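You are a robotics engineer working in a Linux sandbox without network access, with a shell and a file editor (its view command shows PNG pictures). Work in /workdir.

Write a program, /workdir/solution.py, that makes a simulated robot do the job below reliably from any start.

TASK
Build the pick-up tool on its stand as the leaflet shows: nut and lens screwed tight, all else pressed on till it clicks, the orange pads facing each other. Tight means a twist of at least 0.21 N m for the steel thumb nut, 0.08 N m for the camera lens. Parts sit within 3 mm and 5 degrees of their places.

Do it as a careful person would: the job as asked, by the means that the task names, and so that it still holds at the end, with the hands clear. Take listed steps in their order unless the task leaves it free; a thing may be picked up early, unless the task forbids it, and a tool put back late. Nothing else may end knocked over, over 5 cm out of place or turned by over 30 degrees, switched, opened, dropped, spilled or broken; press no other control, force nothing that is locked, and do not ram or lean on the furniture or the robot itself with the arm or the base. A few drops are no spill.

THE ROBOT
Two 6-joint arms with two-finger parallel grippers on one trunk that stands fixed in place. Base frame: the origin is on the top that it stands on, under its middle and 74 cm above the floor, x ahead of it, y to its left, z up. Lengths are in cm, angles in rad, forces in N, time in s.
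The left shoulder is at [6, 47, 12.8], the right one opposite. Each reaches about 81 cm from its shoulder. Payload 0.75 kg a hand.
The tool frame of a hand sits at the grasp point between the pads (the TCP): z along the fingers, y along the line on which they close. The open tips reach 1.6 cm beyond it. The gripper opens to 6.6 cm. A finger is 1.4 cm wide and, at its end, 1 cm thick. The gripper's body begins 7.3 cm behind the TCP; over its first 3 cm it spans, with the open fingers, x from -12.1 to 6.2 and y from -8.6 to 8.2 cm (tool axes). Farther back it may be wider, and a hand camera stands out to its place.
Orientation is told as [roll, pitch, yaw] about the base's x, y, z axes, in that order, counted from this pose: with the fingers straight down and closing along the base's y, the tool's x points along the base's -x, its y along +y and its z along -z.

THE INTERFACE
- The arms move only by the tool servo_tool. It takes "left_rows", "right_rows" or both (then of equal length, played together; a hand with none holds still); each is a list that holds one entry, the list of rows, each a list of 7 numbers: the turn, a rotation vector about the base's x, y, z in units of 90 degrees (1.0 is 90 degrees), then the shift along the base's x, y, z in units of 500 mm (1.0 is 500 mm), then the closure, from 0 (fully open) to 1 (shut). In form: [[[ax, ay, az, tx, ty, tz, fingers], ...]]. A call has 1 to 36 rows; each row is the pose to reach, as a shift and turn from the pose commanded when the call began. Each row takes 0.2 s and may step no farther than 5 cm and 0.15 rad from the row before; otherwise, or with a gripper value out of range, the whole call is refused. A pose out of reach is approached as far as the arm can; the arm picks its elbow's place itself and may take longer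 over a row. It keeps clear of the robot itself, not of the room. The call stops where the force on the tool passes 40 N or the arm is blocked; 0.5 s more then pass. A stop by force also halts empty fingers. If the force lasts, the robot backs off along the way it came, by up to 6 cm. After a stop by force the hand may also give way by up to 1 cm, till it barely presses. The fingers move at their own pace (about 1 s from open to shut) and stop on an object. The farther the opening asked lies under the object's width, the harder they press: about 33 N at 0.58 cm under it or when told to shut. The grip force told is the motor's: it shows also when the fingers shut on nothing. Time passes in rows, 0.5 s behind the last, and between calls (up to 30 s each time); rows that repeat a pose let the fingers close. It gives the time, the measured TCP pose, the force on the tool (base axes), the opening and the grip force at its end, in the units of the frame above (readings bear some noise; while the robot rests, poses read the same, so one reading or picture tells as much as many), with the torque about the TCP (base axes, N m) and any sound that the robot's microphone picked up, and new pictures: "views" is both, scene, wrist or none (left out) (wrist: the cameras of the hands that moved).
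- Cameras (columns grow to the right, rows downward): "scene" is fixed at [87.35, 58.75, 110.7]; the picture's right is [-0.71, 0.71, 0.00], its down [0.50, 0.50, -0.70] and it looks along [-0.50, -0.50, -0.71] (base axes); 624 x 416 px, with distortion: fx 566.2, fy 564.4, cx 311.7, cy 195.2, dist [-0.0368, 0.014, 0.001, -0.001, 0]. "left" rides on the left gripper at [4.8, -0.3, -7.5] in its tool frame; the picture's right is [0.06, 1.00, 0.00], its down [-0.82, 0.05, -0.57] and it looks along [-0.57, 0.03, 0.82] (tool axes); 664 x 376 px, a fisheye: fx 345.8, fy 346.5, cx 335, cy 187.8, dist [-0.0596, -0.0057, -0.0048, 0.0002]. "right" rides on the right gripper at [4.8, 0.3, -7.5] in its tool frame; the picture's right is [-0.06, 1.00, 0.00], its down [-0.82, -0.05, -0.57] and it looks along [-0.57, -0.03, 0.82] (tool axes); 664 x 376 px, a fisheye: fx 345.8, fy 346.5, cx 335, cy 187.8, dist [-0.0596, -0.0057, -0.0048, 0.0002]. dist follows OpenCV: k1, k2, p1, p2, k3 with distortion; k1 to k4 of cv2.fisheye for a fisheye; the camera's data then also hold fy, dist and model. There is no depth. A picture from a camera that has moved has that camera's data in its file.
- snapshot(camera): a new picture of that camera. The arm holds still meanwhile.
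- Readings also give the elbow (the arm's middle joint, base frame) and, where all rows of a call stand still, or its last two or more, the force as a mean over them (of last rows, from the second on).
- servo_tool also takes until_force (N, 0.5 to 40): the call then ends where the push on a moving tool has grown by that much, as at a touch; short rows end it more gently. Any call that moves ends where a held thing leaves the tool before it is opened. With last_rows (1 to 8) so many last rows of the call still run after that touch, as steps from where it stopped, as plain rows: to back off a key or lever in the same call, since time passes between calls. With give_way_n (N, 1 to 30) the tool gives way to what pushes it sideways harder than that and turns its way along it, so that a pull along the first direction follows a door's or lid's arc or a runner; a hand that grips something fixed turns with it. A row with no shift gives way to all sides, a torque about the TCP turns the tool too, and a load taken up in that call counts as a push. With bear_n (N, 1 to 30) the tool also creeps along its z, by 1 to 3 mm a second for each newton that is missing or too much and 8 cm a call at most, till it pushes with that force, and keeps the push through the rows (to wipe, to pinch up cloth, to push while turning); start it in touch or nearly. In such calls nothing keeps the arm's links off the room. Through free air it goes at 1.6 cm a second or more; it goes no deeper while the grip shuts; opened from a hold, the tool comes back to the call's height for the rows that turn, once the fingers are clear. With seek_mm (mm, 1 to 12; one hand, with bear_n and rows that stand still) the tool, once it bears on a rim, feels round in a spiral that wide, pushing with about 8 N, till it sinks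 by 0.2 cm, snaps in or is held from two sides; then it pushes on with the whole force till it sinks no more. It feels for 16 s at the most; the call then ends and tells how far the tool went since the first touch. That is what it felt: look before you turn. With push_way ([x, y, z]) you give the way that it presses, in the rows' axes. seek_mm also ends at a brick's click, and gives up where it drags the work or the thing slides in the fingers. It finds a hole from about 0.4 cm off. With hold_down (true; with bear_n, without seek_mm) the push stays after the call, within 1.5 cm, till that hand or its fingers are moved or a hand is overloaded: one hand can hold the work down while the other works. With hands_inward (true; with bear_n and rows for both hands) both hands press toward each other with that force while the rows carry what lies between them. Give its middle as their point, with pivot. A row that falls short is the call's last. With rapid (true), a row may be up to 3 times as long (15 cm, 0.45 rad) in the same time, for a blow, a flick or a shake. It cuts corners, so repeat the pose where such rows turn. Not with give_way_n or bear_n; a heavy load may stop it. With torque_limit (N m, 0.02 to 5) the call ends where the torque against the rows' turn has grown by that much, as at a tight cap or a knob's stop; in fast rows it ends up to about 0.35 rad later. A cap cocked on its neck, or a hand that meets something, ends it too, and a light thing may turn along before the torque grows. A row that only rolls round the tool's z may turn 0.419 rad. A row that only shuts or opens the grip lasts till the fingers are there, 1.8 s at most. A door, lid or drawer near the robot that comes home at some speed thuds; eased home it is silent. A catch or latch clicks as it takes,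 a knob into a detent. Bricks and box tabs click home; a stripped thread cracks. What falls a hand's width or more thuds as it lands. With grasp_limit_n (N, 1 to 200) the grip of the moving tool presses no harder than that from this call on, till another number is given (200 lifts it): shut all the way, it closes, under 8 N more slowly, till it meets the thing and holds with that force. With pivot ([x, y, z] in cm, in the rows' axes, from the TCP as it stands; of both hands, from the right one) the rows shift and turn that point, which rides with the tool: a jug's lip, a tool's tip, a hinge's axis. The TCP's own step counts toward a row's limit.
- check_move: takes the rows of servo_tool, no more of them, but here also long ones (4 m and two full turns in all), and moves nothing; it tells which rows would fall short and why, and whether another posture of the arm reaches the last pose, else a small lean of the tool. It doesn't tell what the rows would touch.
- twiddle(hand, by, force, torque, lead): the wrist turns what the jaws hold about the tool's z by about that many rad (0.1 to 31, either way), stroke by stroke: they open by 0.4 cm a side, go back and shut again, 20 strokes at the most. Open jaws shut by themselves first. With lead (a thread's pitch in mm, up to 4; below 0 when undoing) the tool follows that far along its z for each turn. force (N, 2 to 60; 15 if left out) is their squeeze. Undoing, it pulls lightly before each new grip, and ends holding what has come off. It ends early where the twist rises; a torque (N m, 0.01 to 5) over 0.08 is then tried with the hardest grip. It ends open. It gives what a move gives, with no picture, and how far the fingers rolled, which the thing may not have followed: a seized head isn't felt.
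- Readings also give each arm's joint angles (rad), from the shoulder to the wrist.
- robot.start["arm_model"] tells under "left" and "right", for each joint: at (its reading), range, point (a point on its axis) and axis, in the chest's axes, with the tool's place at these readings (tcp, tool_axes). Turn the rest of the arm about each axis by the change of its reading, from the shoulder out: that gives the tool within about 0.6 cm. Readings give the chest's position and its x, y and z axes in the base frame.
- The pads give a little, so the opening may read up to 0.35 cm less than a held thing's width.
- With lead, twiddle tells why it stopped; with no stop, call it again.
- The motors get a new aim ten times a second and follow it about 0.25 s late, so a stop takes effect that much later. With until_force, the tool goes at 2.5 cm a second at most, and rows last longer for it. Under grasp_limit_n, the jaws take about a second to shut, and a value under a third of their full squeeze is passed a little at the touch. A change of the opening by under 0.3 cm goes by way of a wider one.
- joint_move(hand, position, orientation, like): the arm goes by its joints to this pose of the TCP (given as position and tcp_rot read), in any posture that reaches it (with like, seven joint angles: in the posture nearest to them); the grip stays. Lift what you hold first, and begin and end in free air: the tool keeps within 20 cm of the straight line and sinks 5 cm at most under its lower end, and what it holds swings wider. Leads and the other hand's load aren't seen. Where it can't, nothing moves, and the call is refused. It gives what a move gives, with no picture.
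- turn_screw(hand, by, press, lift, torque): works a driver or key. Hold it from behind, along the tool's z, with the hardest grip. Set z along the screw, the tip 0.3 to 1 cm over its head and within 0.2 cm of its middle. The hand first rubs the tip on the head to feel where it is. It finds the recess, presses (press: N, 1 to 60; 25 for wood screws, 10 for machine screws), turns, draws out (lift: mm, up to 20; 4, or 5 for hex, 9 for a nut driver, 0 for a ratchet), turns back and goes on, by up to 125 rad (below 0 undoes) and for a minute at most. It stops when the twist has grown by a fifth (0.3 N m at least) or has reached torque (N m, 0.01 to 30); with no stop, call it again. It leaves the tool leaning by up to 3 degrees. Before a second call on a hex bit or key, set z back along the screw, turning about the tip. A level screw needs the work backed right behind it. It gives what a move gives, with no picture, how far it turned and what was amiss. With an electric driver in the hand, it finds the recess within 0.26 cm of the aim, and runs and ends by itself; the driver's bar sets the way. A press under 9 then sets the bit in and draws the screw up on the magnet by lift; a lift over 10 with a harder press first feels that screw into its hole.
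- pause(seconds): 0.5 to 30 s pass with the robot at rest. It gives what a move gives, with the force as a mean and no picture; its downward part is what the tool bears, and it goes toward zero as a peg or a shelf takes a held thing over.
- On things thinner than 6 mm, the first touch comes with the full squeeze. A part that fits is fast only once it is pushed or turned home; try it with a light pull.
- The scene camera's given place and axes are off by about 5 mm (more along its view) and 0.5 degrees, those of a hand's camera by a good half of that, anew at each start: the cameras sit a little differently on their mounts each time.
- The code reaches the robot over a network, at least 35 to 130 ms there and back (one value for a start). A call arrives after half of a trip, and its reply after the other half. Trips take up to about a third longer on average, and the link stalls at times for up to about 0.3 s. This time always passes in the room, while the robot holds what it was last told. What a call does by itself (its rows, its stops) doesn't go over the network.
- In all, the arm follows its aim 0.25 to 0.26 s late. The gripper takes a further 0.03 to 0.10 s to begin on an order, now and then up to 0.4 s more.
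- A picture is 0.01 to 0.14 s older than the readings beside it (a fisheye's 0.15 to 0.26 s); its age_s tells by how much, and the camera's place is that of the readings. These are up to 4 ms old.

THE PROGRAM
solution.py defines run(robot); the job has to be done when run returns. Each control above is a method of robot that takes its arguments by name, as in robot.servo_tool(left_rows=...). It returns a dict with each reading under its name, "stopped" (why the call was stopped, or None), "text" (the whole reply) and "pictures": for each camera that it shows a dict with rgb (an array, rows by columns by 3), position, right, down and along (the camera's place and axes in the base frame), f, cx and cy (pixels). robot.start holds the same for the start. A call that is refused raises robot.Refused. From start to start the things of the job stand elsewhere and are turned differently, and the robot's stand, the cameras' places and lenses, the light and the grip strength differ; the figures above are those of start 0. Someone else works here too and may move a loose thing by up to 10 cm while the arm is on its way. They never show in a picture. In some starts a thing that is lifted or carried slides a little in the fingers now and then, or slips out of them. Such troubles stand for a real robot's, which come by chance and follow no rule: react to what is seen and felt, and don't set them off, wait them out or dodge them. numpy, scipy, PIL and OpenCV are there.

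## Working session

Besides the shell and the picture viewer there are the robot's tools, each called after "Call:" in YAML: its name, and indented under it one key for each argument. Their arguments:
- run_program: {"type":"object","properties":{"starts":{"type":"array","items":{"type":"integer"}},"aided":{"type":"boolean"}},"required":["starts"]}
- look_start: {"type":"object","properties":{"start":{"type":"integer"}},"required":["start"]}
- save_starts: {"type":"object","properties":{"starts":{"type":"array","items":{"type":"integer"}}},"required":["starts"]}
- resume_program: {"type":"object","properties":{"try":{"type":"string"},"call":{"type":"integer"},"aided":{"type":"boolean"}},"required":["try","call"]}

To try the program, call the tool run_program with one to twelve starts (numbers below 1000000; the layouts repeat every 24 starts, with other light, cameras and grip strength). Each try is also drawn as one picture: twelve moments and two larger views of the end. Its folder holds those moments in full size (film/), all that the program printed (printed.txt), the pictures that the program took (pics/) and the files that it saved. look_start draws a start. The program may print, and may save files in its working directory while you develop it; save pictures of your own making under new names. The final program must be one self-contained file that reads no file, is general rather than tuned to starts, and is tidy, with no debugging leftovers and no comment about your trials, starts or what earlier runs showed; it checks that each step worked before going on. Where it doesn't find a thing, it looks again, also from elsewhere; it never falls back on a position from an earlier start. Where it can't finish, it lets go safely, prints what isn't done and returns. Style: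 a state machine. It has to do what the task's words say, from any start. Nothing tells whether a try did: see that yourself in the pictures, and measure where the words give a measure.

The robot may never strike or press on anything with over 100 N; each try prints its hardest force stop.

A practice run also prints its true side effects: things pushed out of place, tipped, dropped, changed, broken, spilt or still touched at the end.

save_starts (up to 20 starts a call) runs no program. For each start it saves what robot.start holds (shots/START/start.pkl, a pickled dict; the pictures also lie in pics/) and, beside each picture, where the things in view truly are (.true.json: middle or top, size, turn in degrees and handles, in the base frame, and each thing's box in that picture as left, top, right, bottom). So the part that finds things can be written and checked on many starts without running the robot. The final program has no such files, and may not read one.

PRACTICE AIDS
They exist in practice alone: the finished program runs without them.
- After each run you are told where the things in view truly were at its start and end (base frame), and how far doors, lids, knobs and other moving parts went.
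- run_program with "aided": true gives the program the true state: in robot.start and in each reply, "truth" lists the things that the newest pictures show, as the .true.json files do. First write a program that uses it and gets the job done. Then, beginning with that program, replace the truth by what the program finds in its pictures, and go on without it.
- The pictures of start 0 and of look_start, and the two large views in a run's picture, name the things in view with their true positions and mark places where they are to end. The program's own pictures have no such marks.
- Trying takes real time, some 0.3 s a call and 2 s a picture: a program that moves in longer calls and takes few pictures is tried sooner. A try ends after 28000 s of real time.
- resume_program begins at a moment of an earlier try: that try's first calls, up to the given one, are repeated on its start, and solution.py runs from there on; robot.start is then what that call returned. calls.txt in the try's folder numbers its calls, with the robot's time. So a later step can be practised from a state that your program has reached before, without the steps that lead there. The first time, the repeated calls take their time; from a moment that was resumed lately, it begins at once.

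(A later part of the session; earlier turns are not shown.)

```bash
cd /workdir && cat src/c_view.py src/b_shape.py src/e_belief.py dev/z1.py dev/dbg.py dev/wrap.py dev/quiet.py
```

```text
# ----------------------------------------------------------------------------------------
# Pictures, and fitting a model's edges to them
# ----------------------------------------------------------------------------------------


class Lens:
    """The fisheye model of a hand's camera."""

    def __init__(self, picture):
        self.focal = np.array([picture["f"], picture["fy"]], float)
        self.centre = np.array([picture["cx"], picture["cy"]], float)
        self.dist = np.array(picture["dist"], float)
        self.height, self.width = picture["rgb"].shape[:2]
        self.angles = np.linspace(0, 1.25, 600)
        self.radii = self._radius(self.angles)
        self.grid = np.dstack(np.meshgrid(np.arange(self.width), np.arange(self.height))).astype(float)
        self.grid_rays = self.rays(self.grid)

    def _radius(self, angle):
        s = angle * angle
        k = self.dist
        return angle * (1 + s * (k[0] + s * (k[1] + s * (k[2] + s * k[3]))))

    def project(self, points):
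        r = np.hypot(points[..., 0], points[..., 1]) + 1e-12
        scale = self._radius(np.minimum(np.arctan2(r, points[..., 2]), 1.4)) / r
        return points[..., :2] * scale[..., None] * self.focal + self.centre

    def rays(self, pixels):
        d = (np.asarray(pixels, float) - self.centre) / self.focal
        r = np.hypot(d[..., 0], d[..., 1]) + 1e-12
        angle = np.interp(r, self.radii, self.angles)
        return np.concatenate([d * (np.sin(angle) / r)[..., None], np.cos(angle)[..., None]], -1)


def sample(image, pixels, how=cv2.INTER_LINEAR):
    """The image's values at an array of pixel positions; zero outside it."""
    rows = np.asarray(pixels, np.float32).reshape(-1, 2)
    padded = np.zeros((-(-max(len(rows), 1) // 256) * 256, 2), np.float32)
    padded[:len(rows)] = rows
    values = cv2.remap(image, padded.reshape(-1, 256, 2), None, how)
    return values.reshape(len(padded), -1)[:len(rows)].reshape(np.shape(pixels)[:-1] + image.shape[2:])


class View:
    """One picture of a hand's camera, with its colours scaled so that the bench has a set colour."""

    FINGER = [[(0.55, -0.03, 1.65), (-0.6, -0.03, 1.65), (0.55, 0.15, 1.65), (-0.9, -0.03, -6.5),
               (0.9, 3.3, -3.8), (0.9, 3.3, -7.0), (1.3, 0.0, -7.0)],
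              [(1.3, 0.7, -3.6), (2.0, 0.7, -3.9), (2.9, 0.7, -5.2), (1.3, 3.2, -3.6), (2.0, 2.6, -3.9),
               (2.9, 2.3, -5.2), (2.9, 0.1, -7.4), (2.9, 4.0, -7.4), (0.9, 0.0, -6.0)]]

    def __init__(self, picture, lens, mount, opening):
        self.lens = lens
        self.clear = self._clear_part(mount, opening)
        rgb = picture["rgb"].astype(np.float32)
        some = rgb[::4, ::4][self.clear[::4, ::4] > 0]
        bluish = some[(some[:, 2] > 1.12 * some[:, 0] + 4) & (some[:, 1] > some[:, 0]) & (some[:, 1] > 70)]
        bench = np.median(bluish if len(bluish) > 200 else some, axis=0)
        self.image = rgb * (TABLE_COLOUR / bench).astype(np.float32)
        smooth = cv2.GaussianBlur(self.image, (0, 0), 0.6)
        self.slope_x = cv2.Scharr(smooth, cv2.CV_32F, 1, 0, scale=1 / 32)
        self.slope_y = cv2.Scharr(smooth, cv2.CV_32F, 0, 1, scale=1 / 32)

    def _clear_part(self, mount, opening):
        """The part of the picture that neither the fingers nor the lens's rim hide."""
        lens = self.lens
        clear = (lens.grid_rays[..., 2] > np.cos(1.03)).astype(np.uint8)
        share = np.linspace(0, 1, 8)[:, None, None, None]
        for side in (-1, 1):
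            for corners in self.FINGER:
                corners = apply(inverse(mount), (np.array(corners) + (0, opening / 2, 0)) * (1, side, 1))
                pixels = lens.project(corners[:, None] * share + corners * (1 - share)).reshape(-1, 2)
                cv2.fillConvexPoly(clear, cv2.convexHull(pixels.round().astype(np.int32)), 0)
        return cv2.erode(clear, np.ones((7, 7), np.uint8), borderValue=0)


class Outline:
    """The edge points of a shape that a view can see, with the colour step expected across each."""

    def __init__(self, view, shape, seen_at, hiders=(), on_table=False):
        lens = view.lens
        back = inverse(seen_at)
        eye = back[:3, 3]
        points, along = shape.edges(eye)
        local = apply(seen_at, points)
        pixels = lens.project(local)
        keep = sample(view.clear, pixels, cv2.INTER_NEAREST) > 0
        points, along, local, pixels = points[keep], along[keep], local[keep], pixels[keep]
        distance = np.linalg.norm(local, axis=1)
        keep = shape.cast(eye, unit(points - eye))[0] > distance - 0.08
        stretch = lens.project(local + 0.01 * along @ seen_at[:3, :3].T) - pixels
        normals = unit(stretch)[:, ::-1] * (1, -1)
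        sides, depths = [], []
        for side in (-1, 1):
            reach, piece, face = shape.cast(eye, lens.rays(pixels + side * 1.2 * normals) @ seen_at[:3, :3])
            sides.append(np.where(np.isfinite(reach), shape.material[piece] * 3 + face, -1))
            depths.append(np.minimum(reach, 1e3))
            for other, other_at in hiders:
                rays = lens.rays(pixels + side * 3 * normals) @ other_at[:3, :3]
                keep &= other.cast(inverse(other_at)[:3, 3], rays)[0] > distance
        keep &= (sides[0] != sides[1]) | (np.abs(depths[0] - depths[1]) > 1)
        colours = [np.where((s < 0)[:, None], TABLE_COLOUR, FACE_COLOURS[s // 3, 1 * (s % 3 == 2)]) for s in sides]
        known = (sides[0] // 3 != sides[1] // 3) & (on_table | (np.minimum(*sides) >= 0))
        contrast = (colours[1] - colours[0]) * known[:, None]
        self.contrast = (unit(contrast) * (np.linalg.norm(contrast, axis=1, keepdims=True) > 60))[keep]
        self.weight = np.minimum(np.linalg.norm(stretch, axis=1) * 100 * shape.step / 4, 1)[keep]
        self.points, self.pixels, self.normals = points[keep], pixels[keep], normals[keep]

    def strength(self, view, shifts):
        """How strong a matching edge the picture has at each point, for each shift of the points."""
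        at = self.pixels[:, None] + shifts
        slope = (sample(view.slope_x, at) * self.normals[:, :1, None]
                 + sample(view.slope_y, at) * self.normals[:, 1:, None])
        size = np.linalg.norm(slope, axis=2)
        agree = np.einsum("nsc,nc->ns", slope, self.contrast) / (size + 1e-6)
        agree = np.where(self.contrast.any(1)[:, None], np.clip(0.6 + agree, 0.1, 1), 1)
        return size * agree * (sample(view.clear, at, cv2.INTER_NEAREST) > 0)


def pixel_jacobian(lens, seen_at, points):
    """How the points' pixels move with a twist of the shape."""
    local = apply(seen_at, points)
    pixels = lens.project(local)
    by_shift = np.stack([(lens.project(local + 1e-4 * seen_at[:3, k]) - pixels) / 1e-4 for k in range(3)], 2)
    return np.concatenate([np.cross(points[:, None], by_shift), by_shift], 2)


class Fit:
    """A shape's pose in a camera's frame, refined on the picture's edges from a guess with a covariance."""

    NOISE = 1.2

    def __init__(self, view, shape, guess, doubt, search=0, hiders=(), on_table=False, start=None):
        self.view, self.guess, self.prior = view, guess, np.linalg.inv(doubt)
        self.seen_at = guess if start is None else start
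        self.information, self.pull, self.support, self.count = np.zeros((6, 6)), np.zeros(6), 0.0, 0.0
        for stage, widths in enumerate([()] * bool(search) + [(4, 3, 2.5, 2), (2, 1.5, 1.2, 1), (1, 0.8, 0.7, 0.7)]):
            self.outline = Outline(view, shape, self.seen_at, hiders, on_table)
            if len(self.outline.points) < 8:
                self.support = 0.0
                return
            if widths:
                self._refine(widths)
            else:
                self._search(search)
        self.doubt = np.linalg.inv(self.prior + self.information)

    def _search(self, reach):
        """Slides the whole outline over the picture and takes the best place."""
        outline = self.outline
        steps = np.arange(-reach, reach + 0.1, 1.5)
        shifts = np.dstack(np.meshgrid(steps, steps)).reshape(-1, 2)
        few = np.linspace(0, len(outline.points) - 1, min(160, len(outline.points))).astype(int)
        for name in ("points", "pixels", "normals", "contrast", "weight"):
            setattr(outline, name, getattr(outline, name)[few])
        strength = outline.strength(self.view, shifts)
        score = outline.weight @ (strength / (strength + 8))
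        best = shifts[np.argmax(score * (1 - 0.15 * (shifts ** 2).sum(1) / reach ** 2))]
        jacobian = pixel_jacobian(self.view.lens, self.seen_at, outline.points).reshape(-1, 6) / np.sqrt(len(few))
        wanted = np.tile(best, len(few)) / np.sqrt(len(few))
        step = np.linalg.solve(jacobian.T @ jacobian + self.prior, jacobian.T @ wanted)
        self.seen_at = moved(self.seen_at, step)

    def _refine(self, widths):
        outline, lens = self.outline, self.view.lens
        offsets = np.arange(-2.5 * widths[0] - 1, 2.5 * widths[0] + 1.1, 0.5)
        profile = outline.strength(self.view, outline.normals[:, None] * offsets[:, None])
        before, here, after = profile[:, :-2], profile[:, 1:-1], profile[:, 2:]
        peak = (here > before) & (here >= after) & (here > 1.5)
        place = offsets[1:-1] + 0.25 * (before - after) / np.minimum(before - 2 * here + after, -1e-6) * peak
        worth = peak * here ** 2 / (here ** 2 + 6.0 ** 2)
        for width in widths:
            jacobian = np.einsum("nk,nkj->nj", outline.normals, pixel_jacobian(lens, self.seen_at, outline.points))
            now = ((lens.project(apply(self.seen_at, outline.points)) - outline.pixels) * outline.normals).sum(1)
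            miss = place - now[:, None]
            belief = worth * np.exp(-0.5 * (miss / width) ** 2)
            total = belief.sum(1) + 1e-9
            weight = outline.weight * total / (total + 0.25)
            residual = (belief * miss).sum(1) / total
            scaled = jacobian.T * weight / max(self.NOISE, width) ** 2
            self.information = scaled @ jacobian
            step = np.linalg.solve(self.information + self.prior,
                                   scaled @ residual + self.prior @ twist_between(self.seen_at, self.guess))
            self.pull = scaled @ residual - self.information @ step
            self.seen_at = moved(self.seen_at, step)
        self.count = outline.weight.sum()
        self.support = outline.weight @ belief.max(1) / self.count
# ----------------------------------------------------------------------------------------
# Solid models made of boxes and upright round pieces
# ----------------------------------------------------------------------------------------


def box(material, size_x, size_y, z0, z1, x=0.0, y=0.0):
    return [(material, False, x, y, z0, z1, size_x / 2, size_y / 2)]


def disc(material, diameter, z0, z1, x=0.0, y=0.0, bore=0.0):
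    return [(material, True, x, y, z0, z1, diameter / 2, bore / 2)]


def rim(material, size_x, size_y, wall, z0, z1, x=0.0, y=0.0):
    pieces = []
    for side in (-1, 1):
        pieces += box(material, size_x, wall, z0, z1, x, y + side * (size_y - wall) / 2)
        pieces += box(material, wall, size_y - 2 * wall, z0, z1, x + side * (size_x - wall) / 2, y)
    return pieces


class Shape:
    """Pieces that rays can be cast at, and whose edges can be listed for a point of view."""

    def __init__(self, pieces, step=0.2):
        self.pieces = pieces
        self.material = np.array([MATERIALS.index(p[0]) for p in pieces])
        self.round = np.array([p[1] for p in pieces])
        self.x, self.y, self.z0, self.z1, self.a, self.b = np.array([p[2:] for p in pieces], float).T
        half_y = np.where(self.round, self.a, self.b)
        self.lows = np.c_[self.x - self.a, self.y - half_y, self.z0]
        self.highs = np.c_[self.x + self.a, self.y + half_y, self.z1]
        self.low, self.high = self.lows.min(0), self.highs.max(0)
        self.radius = np.hypot(*np.maximum(-self.low, self.high)[:2])
        self.corners = np.stack(np.meshgrid(*np.c_[self.low, self.high]), -1).reshape(-1, 3)
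        self.hull = np.stack(np.meshgrid(*(spaced(*ends, 2) for ends in np.c_[self.low, self.high])), -1).reshape(-1, 3)
        volumes = (self.highs - self.lows).prod(1)
        self.middle = volumes @ (self.lows + self.highs) / 2 / volumes.sum()
        sides = self.high - self.low
        self.girth = np.sqrt((sides[0] * sides[1] + 0.4 * sides[2] * sides[:2].mean()) / np.pi)
        self.tipping = np.arctan2(min(self.a[0], half_y[0]), self.middle[2])
        self.step = step
        self.fixed_edges = [edge for i in range(len(pieces)) for edge in self._edges(i)]

    def _line(self, start, end):
        n = max(1, round(np.linalg.norm(end - start) / self.step))
        share = (np.arange(n)[:, None] + 0.5) / n
        return np.c_[start + share * (end - start), np.tile(unit(end - start), (n, 1))]

    def _edges(self, i):
        """Rows of a point and the edge's direction there."""
        low, high = self.lows[i], self.highs[i]
        if self.round[i]:
            for radius in (r for r in (self.a[i], self.b[i]) if r > 0):
                n = max(10, round(2 * np.pi * radius / self.step))
                c, s = np.cos(np.arange(n) * 2 * np.pi / n), np.sin(np.arange(n) * 2 * np.pi / n)
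                for z in [high[2]] + [low[2]] * bool(high[2] - low[2] > 0.05):
                    yield np.c_[self.x[i] + radius * c, self.y[i] + radius * s, 0 * c + z, -s, c, 0 * c]
            return
        ends = [{high[k]} if high[k] - low[k] < 0.05 else {low[k], high[k]} for k in range(3)]
        for k in range(3):
            for u in ends[(k + 1) % 3] if len(ends[k]) > 1 else ():
                for v in ends[(k + 2) % 3]:
                    yield self._line(np.roll([low[k], u, v], k), np.roll([high[k], u, v], k))

    def edges(self, eye):
        rows = list(self.fixed_edges)
        for i in np.flatnonzero(self.round & (self.z1 - self.z0 > 0.15)):
            away = eye[:2] - (self.x[i], self.y[i])
            if np.hypot(*away) > self.a[i] * 1.01:
                for side in (-1, 1):
                    angle = np.arctan2(away[1], away[0]) + side * np.arccos(self.a[i] / np.hypot(*away))
                    foot = np.array([self.x[i] + self.a[i] * np.cos(angle),
                                     self.y[i] + self.a[i] * np.sin(angle), self.z0[i]])
                    rows.append(self._line(foot, foot + Z * (self.z1[i] - self.z0[i])))
        rows = np.vstack(rows)
        return rows[:, :3], rows[:, 3:]

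    def cast(self, eye, rays):
        """For each ray: how many of its lengths away it hits, which piece, and which face (2 is level)."""
        rays = np.where(np.abs(rays) < 1e-9, 1e-9, rays).T.astype(np.float32, order="C")
        t0, t1 = ((ends - eye).T.astype(np.float32)[..., None] / rays[:, None] for ends in (self.lows, self.highs))
        near, far = np.minimum(t0, t1), np.maximum(t0, t1)
        enter, leave = near.max(0), far.min(0)
        k = self.round
        if k.any():
< truncated lines 275-281 >
... inner, middle + inner, start)
            leave[k] = np.minimum(far[2, k], middle + outer)
        enter[(enter >= leave) | (enter < 0)] = np.inf
        piece, each = enter.argmin(0), np.arange(rays.shape[1])
        reach = enter[piece, each]
        return reach, piece, np.where(reach == near[2, piece, each], 2, ~k[piece] & (reach == near[1, piece, each]))

    def lowest(self, rotation):
        """The height of the lowest point when the shape is turned so."""
        up, half = rotation[2], (self.highs - self.lows) / 2
        across = np.where(self.round, self.a * np.hypot(*up[:2]), half[:, :2] @ np.abs(up[:2]))
        return ((self.lows + half) @ up - half[:, 2] * abs(up[2]) - across).min()

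    def distance(self, points, stretch=1):
        """How far each point is from the shape, taken as reaching down to the bench; heights count stretched."""
        dx, dy = np.abs(points[:, :1] - self.x), np.abs(points[:, 1:2] - self.y)
        ex, ey = dx - self.a, dy - self.b
        beside = np.where(self.round, np.hypot(dx, dy) - self.a,
                          np.hypot(np.maximum(ex, 0), np.maximum(ey, 0)) + np.minimum(np.maximum(ex, ey), 0))
        above = (points[:, 2:] - self.z1) * stretch
        return (np.hypot(np.maximum(beside, 0), np.maximum(above, 0)) + np.minimum(np.maximum(beside, above), 0)).min(1)
# ----------------------------------------------------------------------------------------
# What is believed about the arms' errors and the things' poses: one Kalman filter
# ----------------------------------------------------------------------------------------


class Belief:
    def __init__(self):
        self.cov = np.zeros((0, 0))
        self.slots = {}

    def reset(self, owner, cov):
        """Forgets all about an owner's errors but this covariance."""
        if owner not in self.slots:
            self.slots[owner] = np.arange(len(cov)) + len(self.cov)
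            self.cov = np.pad(self.cov, (0, len(cov)))
        self.evolve(owner, np.zeros(len(cov)), cov)

    def evolve(self, owner, kept, noise):
        slot = self.slots[owner]
        self.cov[slot] *= kept[:, None]
        self.cov[:, slot] *= kept
        self.cov[np.ix_(slot, slot)] += noise

    def forget(self, owner):
        gone = self.slots.pop(owner)
        self.cov = np.delete(np.delete(self.cov, gone, 0), gone, 1)
        self.slots = {other: slot - len(gone) * (slot[0] > gone[0]) for other, slot in self.slots.items()}

    def doubt(self, jacobians):
        slot, jacobian = self._stack(jacobians)
        return jacobian @ self.cov[np.ix_(slot, slot)] @ jacobian.T

    def learn(self, jacobians, information, pull):
        """Takes in a measurement, given as its information matrix and its pull on the prediction."""
        slot, jacobian = self._stack(jacobians)
        cross = self.cov[:, slot] @ jacobian.T
        gain = cross @ np.linalg.inv(np.eye(len(pull)) + information @ jacobian @ cross[slot])
        self.cov -= gain @ information @ cross.T
        self.cov = (self.cov + self.cov.T) / 2
        change = gain @ pull
        for owner, slot in self.slots.items():
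            owner.correct(change[slot])

    def _stack(self, jacobians):
        return np.concatenate([self.slots[owner] for owner in jacobians]), np.hstack(list(jacobians.values()))


class Thing:
    """A part or a fixture. Its pose is in the base frame, or in the tool frame of the arm that holds it.

    Its base is the thing that it has been put on, if any; its support the share of its edges that were last seen.
    """

    def __init__(self, kind, at, base=None):
        self.kind, self.at, self.base, self.shape = kind, at, base, SHAPES[kind]
        self.holder, self.evidence, self.merit, self.support = None, 0.0, SURE, 0.0

    def correct(self, twist):
        self.at = moved(self.at, twist)

    def stack(self):
        """The things that this one stands on, from the lowest up, and itself."""
        return (self.base.stack() if self.base else []) + [self]

    def footprint(self):
        """An upright shape that encloses the thing, and its pose."""
        if self.at[2, 2] > 0.95:
            return self.shape, self.at
        axis = self.at[:2, 2] if self.at[2, 2] > -0.9 else self.at[:2, 0]
        level = flat(*self.at[:2, 3], 0, np.arctan2(axis[1], axis[0]))
        corners = apply(inverse(level) @ self.at, self.shape.corners)
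        low, high = corners.min(0), corners.max(0)
        return Shape(box("black", *(high - low)[:2], 0, high[2], *(high + low)[:2] / 2), 9), level


def gap(a, b):
    """The distance between the circles that enclose two things' feet."""
    return np.linalg.norm((a.at - b.at)[:2, 3]) - a.shape.radius - b.shape.radius
STEPS[:]=[STEPS[i] for i in (0,1,6,7)]
Job.rescue=lambda s:None
def st(a): return f"lag{((a.aim-a.q)*1e3).round()} F{a.reply[a.side+'_wrist_force']}"
def experiment(job):
    c=job.cell; cam,lens=c.all_of('camera')[0],c.all_of('lens')[0]
    plan=Planner(c,cam).gripping(); a=plan.arm; rng=np.random.default_rng(int(R.start['left_position'][0]*100))
    def net(): return sum(x.snaps-x.pops for x in c.arms)
    good=net()
    def over(spin=0):
        a.set_jaws(FULL_OPENING); c.travel(a,raised(cam.at@flat(0,0,0,spin)@plan.grip,9)); c.observe(a)
    def contact(opening,point):
        a.grip(opening); goal=a.reaching(point,(0.25,0,TIP)); a.hover(goal,1.0); a.sink(raised(goal,-0.5),0.5); return goal
    def top(): return apply(lens.at,Z*3.6)
    def mend():
        if net()>=good: return
        over(); g=contact(2.2,top()); a.press(raised(g,-2),30); log('RES via lens',net()>=good,st(a)); a.rise(2.5); a.hold(2)
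        if net()>=good: log('RES via lens kept'); return
        for spin in (np.pi/4,-np.pi/4):
            if hand_cost(a,cam.at@flat(0,0,2,spin)@plan.grip,4.5,c.obstacles(cam))<30 or spin<0: break
        over(spin); a.grip(4.5); a.glide(a.reaching(apply(cam.at,Z*6.4),(0.25,0,TIP)),0.4,holds=2); g=contact(4.5,apply(cam.at,Z*4.42)); r=net()>=good
        if not r: a.press(raised(g,-2),21)
        log('RES corners',r,net()>=good,st(a)); a.rise(2.5); a.glide(raised(a.tool,4),.7)
        for _ in range(3):
            if net()<good: log('RES grip',c.reseat(plan),net()>=good)
    def t_press(most,how):
        over(); g=contact(2.2,top()); p0=net()<good
        if most: a.press(raised(g,-2),most)
        p1=net()<good; s=st(a)
        if how=='rise': a.rise(2.5); a.hold(2)
        else: a.glide(c.overhead(g,2),0.7); a.hold(2)
        log('TEST press',most,how,'pop: sink',p0,'press',p1,'end',net()<good,s)
    def t_drag(ang):
        over(); g=contact(2.2,top()); rest=a.aim; d=turn(Z*ang)@X; k=0; t0=a.tool
        while k<10 and net()>=good:
            k+=1; a.ramp(rest+a.nudge(d*0.1*k),2,0)
        log('TEST drag',round(ang/DEG),'pop',net()<good,'at',k,'moved',((a.tool-t0)[:3,3]*10).round(1),st(a)); a.ramp(rest,4); a.rise(2.5); a.hold(2)
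    def t_side(sign):
        over(); a.grip(4.3); a.glide(a.reaching(apply(lens.at,Z*2.5),(0.25,0,TIP)),0.3,holds=2); rest=a.aim; d=a.tool[:3,1]*sign*(1,1,0); k=0; t0=a.tool; tr=[]
        while k<18 and net()>=good:
            k+=1; a.ramp(rest+a.nudge(d*0.1*k),2,0); tr.append(round(float((a.tool-t0)[:3,3]@d*10),1))
        log('TEST side',sign,'pop',net()<good,'at',k,tr,st(a)); a.ramp(rest,4); a.glide(raised(a.tool,4),.7)
    T=[(t_press,15,'rise'),(t_press,15,'glide'),(t_press,33,'rise'),(t_drag,rng.integers(4)*np.pi/2),(t_side,1),(t_press,15,'rise'),(t_press,15,'glide'),(t_drag,rng.integers(4)*np.pi/2)]
    for f,*args in T:
        try:
            f(*args); mend()
        except Trouble as e: log('Trouble',e); c.back_off(a)
        if net()<good: log('Not mended'); break
_park=Job.park
def park(s):
    if len(s.mounted)==len(STEPS) and s.unclipped()<=0 and not hasattr(s,'done'): s.done=1; experiment(s)
    return _park(s)
Job.park=park
import os,glob,functools
cv2.setNumThreads(1)
R=None; _print=print
def log(*a): _print(f'[{R.n} {R.last["t"]:.0f}s]',*a,flush=True)
def hy(T): return f"{yaw_of(T@pose((0,0,0),DOWN))/DEG:.0f}/{np.degrees(np.arcsin(np.clip(T[2,0],-1,1))):.0f}"
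def desc(p): return f"{p.part.kind} {p.part.at[:2,3].round()} {p.arm.side[0]} c{p.cost:.1f} w{p.width:.2f} {hy(p.part.at@p.grip)}>{hy(p.seat.at()@p.grip)}"+('' if p.seat.base else f' MOVE to {p.seat.place[:3,3]} up{p.seat.place[2,2]:.1f}')
def rel(seat,at):
    d=inverse(seat.at())@at; return np.r_[d[:3,3]*10,np.degrees([np.arctan2(d[0,2],d[2,2]),np.arctan2(d[1,2],d[2,2]),yaw_of(d)])].round(1)
def hook(cls,name):
    def deco(after):
        f=getattr(cls,name)
        @functools.wraps(f)
        def g(s,*a,**k):
            r=f(s,*a,**k); after(r,s,*a,**k); return r
        setattr(cls,name,g)
    return deco
_obs=World.observe
def observe(s,a,loose=()):
    was=a.held.at if a.held else None
    r=_obs(s,a,loose)
    log(' see',' '.join(f'{t.kind[:4]}:{t.support*100:.0f}' for t in s.things if t.support), f'SLID {(a.held.at-was)[:3,3]*10} {twist_between(was,a.held.at)[:3]/DEG}' if a.held and np.linalg.norm((a.held.at-was)[:3,3])>.15 else '')
    return r
World.observe=observe
@hook(World,'merit')
def _(r,s,shot,t): log(' merit',t.kind,round(r,2))
@hook(World,'prune')
def _(r,s): log('SURVEY missing',s.missing())
def gs(r): return ' '.join(f"{k[:4]}{m:.2f}({at[0,3]:.0f},{at[1,3]:.0f},{at[2,3]:.1f},t{tilt_of(at)/DEG:.0f})" for m,k,at in sorted(r,key=lambda g:-g[0])[:6])
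_distinct=distinct
def distinct(g,least):
    r=_distinct(g,least)
    if least!=SURE and g: log(' hints' if least==0 else f' inspected>{least:.2f}',gs(r if least==0 else list({(x[1],round(tilt_of(x[2]))):x for x in sorted(g,key=lambda x:x[0])}.values())))
    return r
TR=[]
_miss=Arm.miss
def trace(name):
    f=getattr(Arm,name)
    def g(s,*a,**k):
        goal=a[0]; tr=[]; ramp=s.ramp
        def ramp2(*aa,**kk):
            r=ramp(*aa,**kk); tr.append(-_miss(s,goal)*10); return r
        tr.append(-_miss(s,goal)*10); s.ramp=ramp2; sn=s.snaps
        try: r=f(s,*a,**k)
        finally: del s.ramp
        s.last_sink=tr[-1]
        if name=='press' or s.held or not r or len(a)>1:
            log(f' {name}',r if name=='sink' else a[1],'SNAP' if s.snaps>sn else '',' '.join('%.1f/%.0f'%(t[2],np.hypot(*t[:2])*10) for t in tr),'xy',tr[-1][:2].round(1))
        return r
    setattr(Arm,name,g)
for _n in ('sink','press'): trace(_n)
@hook(Cell,'insert')
def _(r,s,a,seat): log(' inserted',r,rel(seat,a.tool@a.held.at),'grip',a.reply[a.side+'_grasp_force'])
@hook(Cell,'stroke')
def _(r,s,a,angle,rows,sq,tw): log(f' stroke {r[0]:.2f}/{angle:.2f} {r[1]} sq{sq} tw{tw} at',a.last_sink.round(1))
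@hook(Cell,'stroke_range')
def _(r,s,a,part): log(' range',np.round(r,2),'at',round(a.q[5],2))
@hook(Arm,'reset_aim')
def _(r,s): log(' reset_aim')
@hook(Job,'check')
def _(r,s):
    p=s.plan; tr=[t for t in truth_list(R.truth or []) if KIND[t['name']]==p.part.kind]
    t=min(tr,key=lambda t:np.hypot(*(p.part.at[:2,3]-t['centre'][:2])),default=None)
    log('CHECK',p.part.kind,r.name,f'sup{p.part.support:.2f}',rel(p.seat,p.part.at),'' if t is None else f"true {t['centre'][:2]} z{t['foot_top_z'][0]} yaw{t['yaw']} tilt{t['tilt']}")
_reseat=Cell.reseat
def reseat(s,p):
    log('RESEAT',desc(p).split(' MOVE')[0]); r=_reseat(s,p); log(' reseated',r); return r
Cell.reseat=reseat
_choose=Job.choose
def choose(s):
    register(); r=s.cell.robot
    for o in s.cell.arms+[s.cell]: o.robot=None
    pickle.dump(s,open(f'state{R.nread}.pkl','wb'))
    for o in s.cell.arms+[s.cell]: o.robot=r
    n=R.nread; t0=time.time(); st=_choose(s); log(f'== state{n} real {time.time()-R.t0:.0f}s',desc(s.plan) if st is State.PICK else st.name,f'({time.time()-t0:.0f}s)'); return st
Job.choose=choose
def run(robot):
    global R
    R=Logged(robot); R.nread=0; rec=R._rec
    def _rec(name,kw,r):
        rec(name,kw,r)
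        if 'left_position' in r:
            R.nread=R.n; R.last=r
            if r.get('heard') or r['stopped'] or 'out of reach' in r['text']: log('  !',r.get('heard') or '',(r['stopped'] or notes(r)[:160]*(not r.get('heard'))).replace('; the commanded pose is now the measured one',''))
    R._rec=_rec
    if robot.start['t']>0:
        run_,n=open('/workdir/dev/resume.txt').read().split(); job=load_state(run_,int(n)); c=job.cell; R.n=R.nread=int(n)
        for o in c.arms+[c]: o.robot=R
        for t in c.things+c.fixtures: t.shape=SHAPES[t.kind]
        for a in c.arms: a.take(robot.start)
        for a in c.arms:
            if np.abs(a.aim-a.q).max()>.045: a.sag=np.array([0,-.02,.005,0,-.015,0]); a.lead=np.zeros(6); a.reset_aim(); a.hold(2); a.free=True
        job.run(State.CHOOSE)
    else: Job(R).run()
    log('END real',round(time.time()-R.t0))
def print(*a):
    log(*a)
import pickle, time, sys, traceback
np.set_printoptions(precision=2,suppress=True,linewidth=170)
class Logged:
    def __init__(s,robot,n=0):
        s.Refused=robot.Refused; s._r=robot; s.start=robot.start; s.n=n; s.f=open('calls.pkl','wb'); s.truth={}; s.last=robot.start; s._rec('start',{},robot.start); s.t0=time.time()
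    def _rec(s,name,kw,r):
        import os; os.makedirs('snaps',exist_ok=True); q=dict(r); q['pictures']={}
        for h,p in (r.get('pictures') or {}).items():
            cv2.imwrite(f'snaps/{s.n}_{h}.png',np.ascontiguousarray(p['rgb'][...,::-1]),[cv2.IMWRITE_PNG_COMPRESSION,1]); q['pictures'][h]={**p,'rgb':f'snaps/{s.n}_{h}.png'}
        pickle.dump((s.n,name,kw,q),s.f); s.f.flush()
        if r.get('truth') and r.get('pictures'): s.truth=r['truth']
    def __getattr__(s,name):
        def call(**kw):
            s.n+=1
            r=getattr(s._r,name)(**kw); s._rec(name,kw,r)
            if 'left_position' in r: s.last=r
            return r
        return call
def notes(r): return ' | '.join(l for l in r['text'].split('\n') if not l.startswith(('t:','left_','right_','chest','left joints allow','right joints allow')))
KIND={'adapter plate':'plate','steel thumb nut':'nut','red air coupling':'red coupling','blue air coupling':'blue coupling','black camera':'camera','camera lens':'lens','ring light':'ring light','white diffuser':'diffuser','gripper body':'gripper body','vacuum block':'vacuum block','gripper finger':'finger','suction cup':'cup','finger rest':'rest'}
def true_pose(t):
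    return flat(t['centre'][0],t['centre'][1],t['foot_top_z'][0],t['yaw']*DEG)@flat(-0.15*(t['name']=='gripper finger'),0)
def truth_list(tr):
    if isinstance(tr,dict): tr=tr.get('things') or [t for v in tr.values() if isinstance(v,list) for t in v]
    return [t for t in tr if t['name'] in KIND]
def register():
    import types
    m=types.ModuleType('<run_path>'); m.__dict__.update(globals()); sys.modules['<run_path>']=m
def load_state(run,n):
    import glob
    register(); return pickle.load(open(glob.glob(f'/workdir/runs/{run}*/state{n}.pkl')[0],'rb'))
_out=open('log.txt','w')
def log(*a):
    s=' '.join(map(str,(f'[{R.n} {R.last["t"]:.0f}s]',*a))); _out.write(s+'\n'); _out.flush()
    if str(a[0]).startswith(('Trouble','Not','No ','The ','END')): _print(s)
```

```bash
cd /workdir && for s in 79 82 83; do echo "=== $s"; grep -v " see " runs/045_start$s/log.txt | awk '/== state.*ring light/{f=1} f' | cut -c1-170 | head -42; done; cat dev/t30.py
```

```text
=== 79
[774 1043s] == state767 real 1699s ring light [31. 21.] l c7.1 w5.78 -73/-0>-15/-0 (10s)
[777 1048s]  reset_aim
[779 1050s]  merit ring light 1.22
[782 1053s]  merit ring light 1.19
[802 1079s]   ! pop 
[806 1084s]  sink True  27.7/33 23.0/4 19.3/4 18.6/5 17.6/3 16.5/4 14.2/2 12.5/1 12.4/1 9.9/3 8.8/6 8.3/10 5.5/6 3.8/9 0.9/4 -1.2/8 xy [ 0.2 -0.7]
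[807 1084s]  inserted False [-0.8 -0.7  5.1  0.3  0.3 -0.5] grip 2.4
[810 1089s] CHECK ring light PRESS sup0.66 [-0.3 -0.7  4.1  0.5  0.5 -0.5] true [12.7, 0.5] z12.0 yaw175.0 tilt1
[821 1103s]  sink False  14.1/13 10.6/19 9.5/15 8.3/9 6.7/6 6.6/5 6.4/4 6.3/6 6.3/6 6.3/6 xy [ 0.2 -0.6]
[823 1106s]   ! snap 
[824 1107s]  press 21 SNAP 10.3/6 9.9/5 6.4/4 5.6/6 xy [ 0.5 -0.4]
[827 1110s] CHECK ring light SEARCH sup0.69 [-0.1 -0.1 -0.   0.3 -1.1 -0.5] true [12.7, 0.5] z11.5 yaw175.0 tilt1
[827 1110s] == state826 real 1824s RESEAT (0s)
[831 1116s] RESEAT camera [12.  1.] r c10.6 w4.03 -180/-48>-180/-48
[834 1124s]  merit camera 1.23
[837 1128s]  merit camera 1.19
[849 1147s]   ! snap 
[850 1148s]  press 21 SNAP 5.8/9 4.4/5 4.2/4 3.9/4 3.9/3 3.1/10 2.7/15 xy [ 1.5 -0.2]
[852 1152s]   ! pop 
[852 1152s]  reseated True
[852 1152s] == state852 real 1891s RESEAT (0s)
[856 1162s] RESEAT ring light [12.  1.] l c3.5 w5.78 -30/0>-30/0
[859 1167s]  merit ring light 1.21
[862 1171s]  merit ring light 1.15
[884 1198s]  press 21  3.5/20 3.1/16 1.8/8 1.8/8 1.8/8 1.6/10 1.5/10 1.3/9 1.0/8 1.1/10 xy [-0.2  0.9]
[903 1218s]  press 21  2.8/23 2.2/23 1.5/16 1.1/11 1.1/10 1.1/9 0.9/8 -1.5/9 -1.6/9 xy [-0.2  0.8]
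[915 1231s]  press 21  -0.2/19 -0.2/19 xy [-0.2  1.9]
[917 1234s]  reseated False
[917 1234s] == state917 real 2043s RESEAT (0s)
[919 1234s] RESEAT red coupling [ 8. -3.] l c11.3 w1.40 15/0>15/0
[922 1239s]  merit red coupling 1.11
[925 1246s]  merit red coupling 1.13
[926 1253s] Trouble: the hand did not get down to the red coupling.
[927 1256s] == state927 real 2074s RESEAT (0s)
[929 1256s] RESEAT ring light [12.  1.] l c3.5 w5.78 -15/0>-15/0
[932 1264s]  merit ring light 1.23
[935 1268s]  merit ring light 1.14
[955 1293s]  press 21  3.9/13 3.7/9 3.5/8 3.5/7 3.3/6 3.0/7 2.8/6 2.7/7 2.7/8 xy [-0.1  0.8]
[976 1316s]  press 21  4.0/23 2.9/9 2.8/8 2.7/7 2.6/8 2.6/7 2.4/6 2.2/5 0.3/7 -2.5/9 -2.5/9 xy [-0.4  0.8]
[988 1328s]  press 21  -0.5/16 -0.7/17 xy [-0.8  1.5]
[990 1332s]  reseated False
[990 1332s] == state990 real 2225s RESEAT (0s)
=== 82
[996 1277s] == state989 real 2145s ring light [22. -1.] l c11.2 w5.78 2/24>1/24 (11s)
[999 1282s]  merit ring light 1.2
[1002 1285s]  merit ring light 1.24
[1026 1316s]  sink True  27.2/19 25.1/13 22.5/10 21.7/8 19.7/8 17.6/9 15.5/3 12.7/0 12.0/2 9.9/4 7.5/1 7.4/2 5.5/3 3.7/1 1.5/4 0.2/5 xy [-0.5 -0.1]
[1027 1316s]  inserted False [0.1 0.2 4.9 0.3 0.3 0.5] grip 4.6
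[1030 1321s]  merit ring light 1.23
[1030 1321s] CHECK ring light PRESS sup0.33 [ 0.   0.   0.   0.  -0.   0.5] true [12.7, 10.7] z12.0 yaw-119.0 tilt0
[1038 1332s]   ! snap 
[1038 1332s]  sink True SNAP 15.5/19 14.2/16 12.7/16 12.4/13 12.0/13 11.3/13 7.5/14 xy [-0.9 -1.1]
[1039 1334s]   ! pop 
[1041 1335s] CHECK ring light SEARCH sup0.77 [0.1 0.4 0.1 1.4 0.3 0.5] true [12.7, 10.7] z11.5 yaw-119.0 tilt1
[1041 1335s] == state1040 real 2246s RESEAT (0s)
[1043 1335s] RESEAT camera [12. 11.] l c10.5 w4.06 -179/-48>-179/-48
[1046 1344s]  merit camera 1.26
[1049 1349s]  merit camera 1.21
[1051 1356s]   ! snap 
[1052 1358s]   ! pop 
[1053 1361s]  reseated False
[1053 1361s] == state1053 real 2278s RESEAT (0s)
[1055 1361s] RESEAT camera [12. 11.] l c10.9 w4.02 -179/-48>-179/-48
[1058 1363s]  merit camera 1.24
[1061 1368s]  merit camera 1.22
[1064 1377s]   ! snap 
[1072 1385s]   ! pop 
[1075 1391s]  reseated True
[1075 1391s] == state1075 real 2331s RESEAT (0s)
[1077 1391s] RESEAT ring light [12. 11.] l c3.5 w5.78 -59/-0>-59/-0
[1080 1400s]  merit ring light 1.17
[1083 1404s]  merit ring light 1.16
[1099 1427s]  press 21  4.0/11 3.0/9 2.4/11 1.6/11 1.3/11 1.0/11 -0.5/13 -0.6/12 xy [-1.1 -0.6]
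[1114 1445s]  press 21  5.7/5 5.3/10 4.8/15 4.3/17 1.0/54 0.4/59 -2.2/78 -2.6/66 xy [-6.5 -1.1]
[1126 1458s]  press 21  1.8/7 0.8/10 0.1/5 -0.3/11 -0.5/14 xy [-0.5  1.2]
[1128 1461s]  reseated False
[1128 1461s] == state1128 real 2470s RESEAT (0s)
[1132 1468s] RESEAT red coupling [8. 7.] r c8.7 w1.40 46/-0>46/-0
[1135 1475s]  merit red coupling 1.14
[1138 1483s]  merit red coupling 1.06
[1169 1525s]  press 21  6.1/18 6.0/17 5.8/17 4.5/13 4.4/13 3.6/6 2.0/4 1.6/3 1.6/3 1.5/4 1.4/4 xy [-0.3 -0.3]
[1198 1558s]  press 21  4.6/24 4.6/23 4.4/23 2.0/15 1.5/9 1.6/9 1.6/8 1.6/9 1.6/9 1.5/8 xy [-0.5 -0.7]
[1226 1588s]  press 21  4.7/22 4.6/21 2.9/20 2.8/20 2.3/19 1.1/11 1.0/10 -0.1/9 -0.2/9 xy [-0.6 -0.6]
[1228 1593s]  reseated False
[1228 1593s] == state1228 real 2757s RESEAT (0s)
=== 83
[705 1021s] == state698 real 1670s ring light [ 21. -31.] r c7.1 w5.78 109/-0>165/-0 (9s)
[708 1027s]  merit ring light 1.22
[711 1030s]  merit ring light 1.18
[737 1061s]  sink True  29.1/16 27.0/2 25.4/1 21.0/12 20.8/5 18.7/2 15.5/1 15.1/4 14.2/1 13.6/2 11.2/1 8.8/2 7.2/3 5.5/1 4.8/1 3.2/1 0.7/1 -0.5/3 xy [-0.3  0.1]
[738 1061s]  inserted False [-0.   0.1  5.1 -0.3  0.1  0.1] grip 5.1
[741 1067s] CHECK ring light PRESS sup0.68 [-0.   0.4  4.  -0.1  0.1  0.1] true [22.3, -5.6] z12.0 yaw59.0 tilt0
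[752 1080s]  sink False  15.7/13 13.4/13 9.7/17 8.4/8 7.1/3 7.0/3 6.7/1 6.4/2 6.4/1 6.3/1 xy [ 0.  -0.1]
[754 1083s]   ! snap 
[755 1084s]  press 21 SNAP 10.3/1 9.7/1 5.9/2 5.8/1 xy [0.1 0.1]
[756 1085s]   ! pop 
[758 1086s] CHECK ring light SEARCH sup0.70 [-0.2 -0.2 -0.  -0.   1.   0.1] true [22.3, -5.6] z11.5 yaw59.0 tilt0
[758 1086s] == state757 real 1801s RESEAT (0s)
[762 1095s] RESEAT camera [22. -5.] l c10.6 w4.02 0/-48>0/-48
[765 1102s]  merit camera 1.24
[768 1107s]  merit camera 1.21
[792 1138s]  press 21  10.2/21 10.1/15 9.6/6 9.2/3 4.6/20 4.4/18 3.9/16 3.7/17 3.5/18 3.7/16 xy [-1.5 -0.7]
[813 1161s]  press 21  5.0/18 4.9/17 4.8/16 3.6/20 3.5/20 3.4/19 3.4/19 3.3/17 2.9/17 3.4/16 xy [-1.5  0.5]
[833 1182s]  press 21  3.3/23 3.3/21 3.2/19 2.9/20 3.0/19 3.0/18 2.9/18 2.9/18 3.4/6 xy [-0.2  0.6]
[835 1188s]  reseated False
[835 1188s] == state835 real 1993s RESEAT (0s)
[839 1194s] RESEAT camera [22. -5.] r c10.5 w4.02 180/-48>180/-48
[842 1201s]  merit camera 1.23
[845 1206s]  merit camera 1.19
[862 1230s]  press 21  5.2/1 5.0/0 4.1/5 4.0/3 3.8/2 1.6/22 1.5/22 1.1/25 0.4/28 0.2/40 xy [ 3.1 -2.4]
[878 1248s]  press 21  6.3/11 5.8/12 5.7/11 5.3/10 5.0/12 3.8/17 3.3/18 0.9/38 -1.6/53 -0.5/33 xy [-3.3 -0.2]
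[888 1259s]  press 21  6.4/11 5.3/7 4.1/5 3.6/5 -0.8/8 -0.7/4 xy [-0.4  0. ]
[890 1263s]  reseated False
[890 1263s] == state890 real 2122s RESEAT (0s)
[892 1263s] RESEAT ring light [22. -5.] r c3.5 w5.78 45/0>45/0
[895 1273s]  reset_aim
[897 1275s]  merit ring light 0.21
[900 1278s]  merit ring light 0.14
[902 1283s] Trouble: the grip on the ring light failed.
[904 1287s] == state904 real 2150s RESEAT (0s)
[908 1293s] RESEAT red coupling [26. -1.] l c8.4 w1.40 -120/-0>-120/-0
[911 1299s]  merit red coupling 1.19
[914 1304s]  merit red coupling 1.19
[940 1335s]  press 21  6.7/5 6.6/5 5.3/4 5.2/3 4.8/1 3.9/3 3.5/3 -0.6/7 -0.4/7 xy [0.3 0.7]
[954 1348s]   ! pop 
[961 1357s]   ! snap 
[962 1358s]  press 21 SNAP 8.6/10 6.9/9 6.6/9 5.0/7 4.8/8 4.1/10 -0.1/10 -0.1/11 xy [0.5 1. ]
[964 1361s]  reseated True
exec(open('/workdir/dev/load.py').read())
def show(run,lo,hi):
    for n,name,kw,r in calls(run)[lo:hi+1]:
        h='left' if 'left_rows' in kw else 'right' if 'right_rows' in kw else None
        if not h or name!='servo_tool': print(n,name); continue
        rows=np.array(kw[h+'_rows'][0]); print(n,h[0],f"t{r['t']:.1f}",len(rows),(rows[-1,3:6]*500).round(1),(rows[-1,:3]*90).round(1),round(rows[-1,6],2),{k:v for k,v in kw.items() if 'rows' not in k and k!='views'},r[h+'_position'],np.degrees(r[h+'_tcp_rot']).round(1),'F',r[h+'_wrist_force'],r[h+'_gripper_width'],r[h+'_grasp_force'],r.get('heard') or '',(r['stopped'] or '')[:50])
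if __name__=='__main__': show(sys.argv[1],int(sys.argv[2]),int(sys.argv[3]))
```

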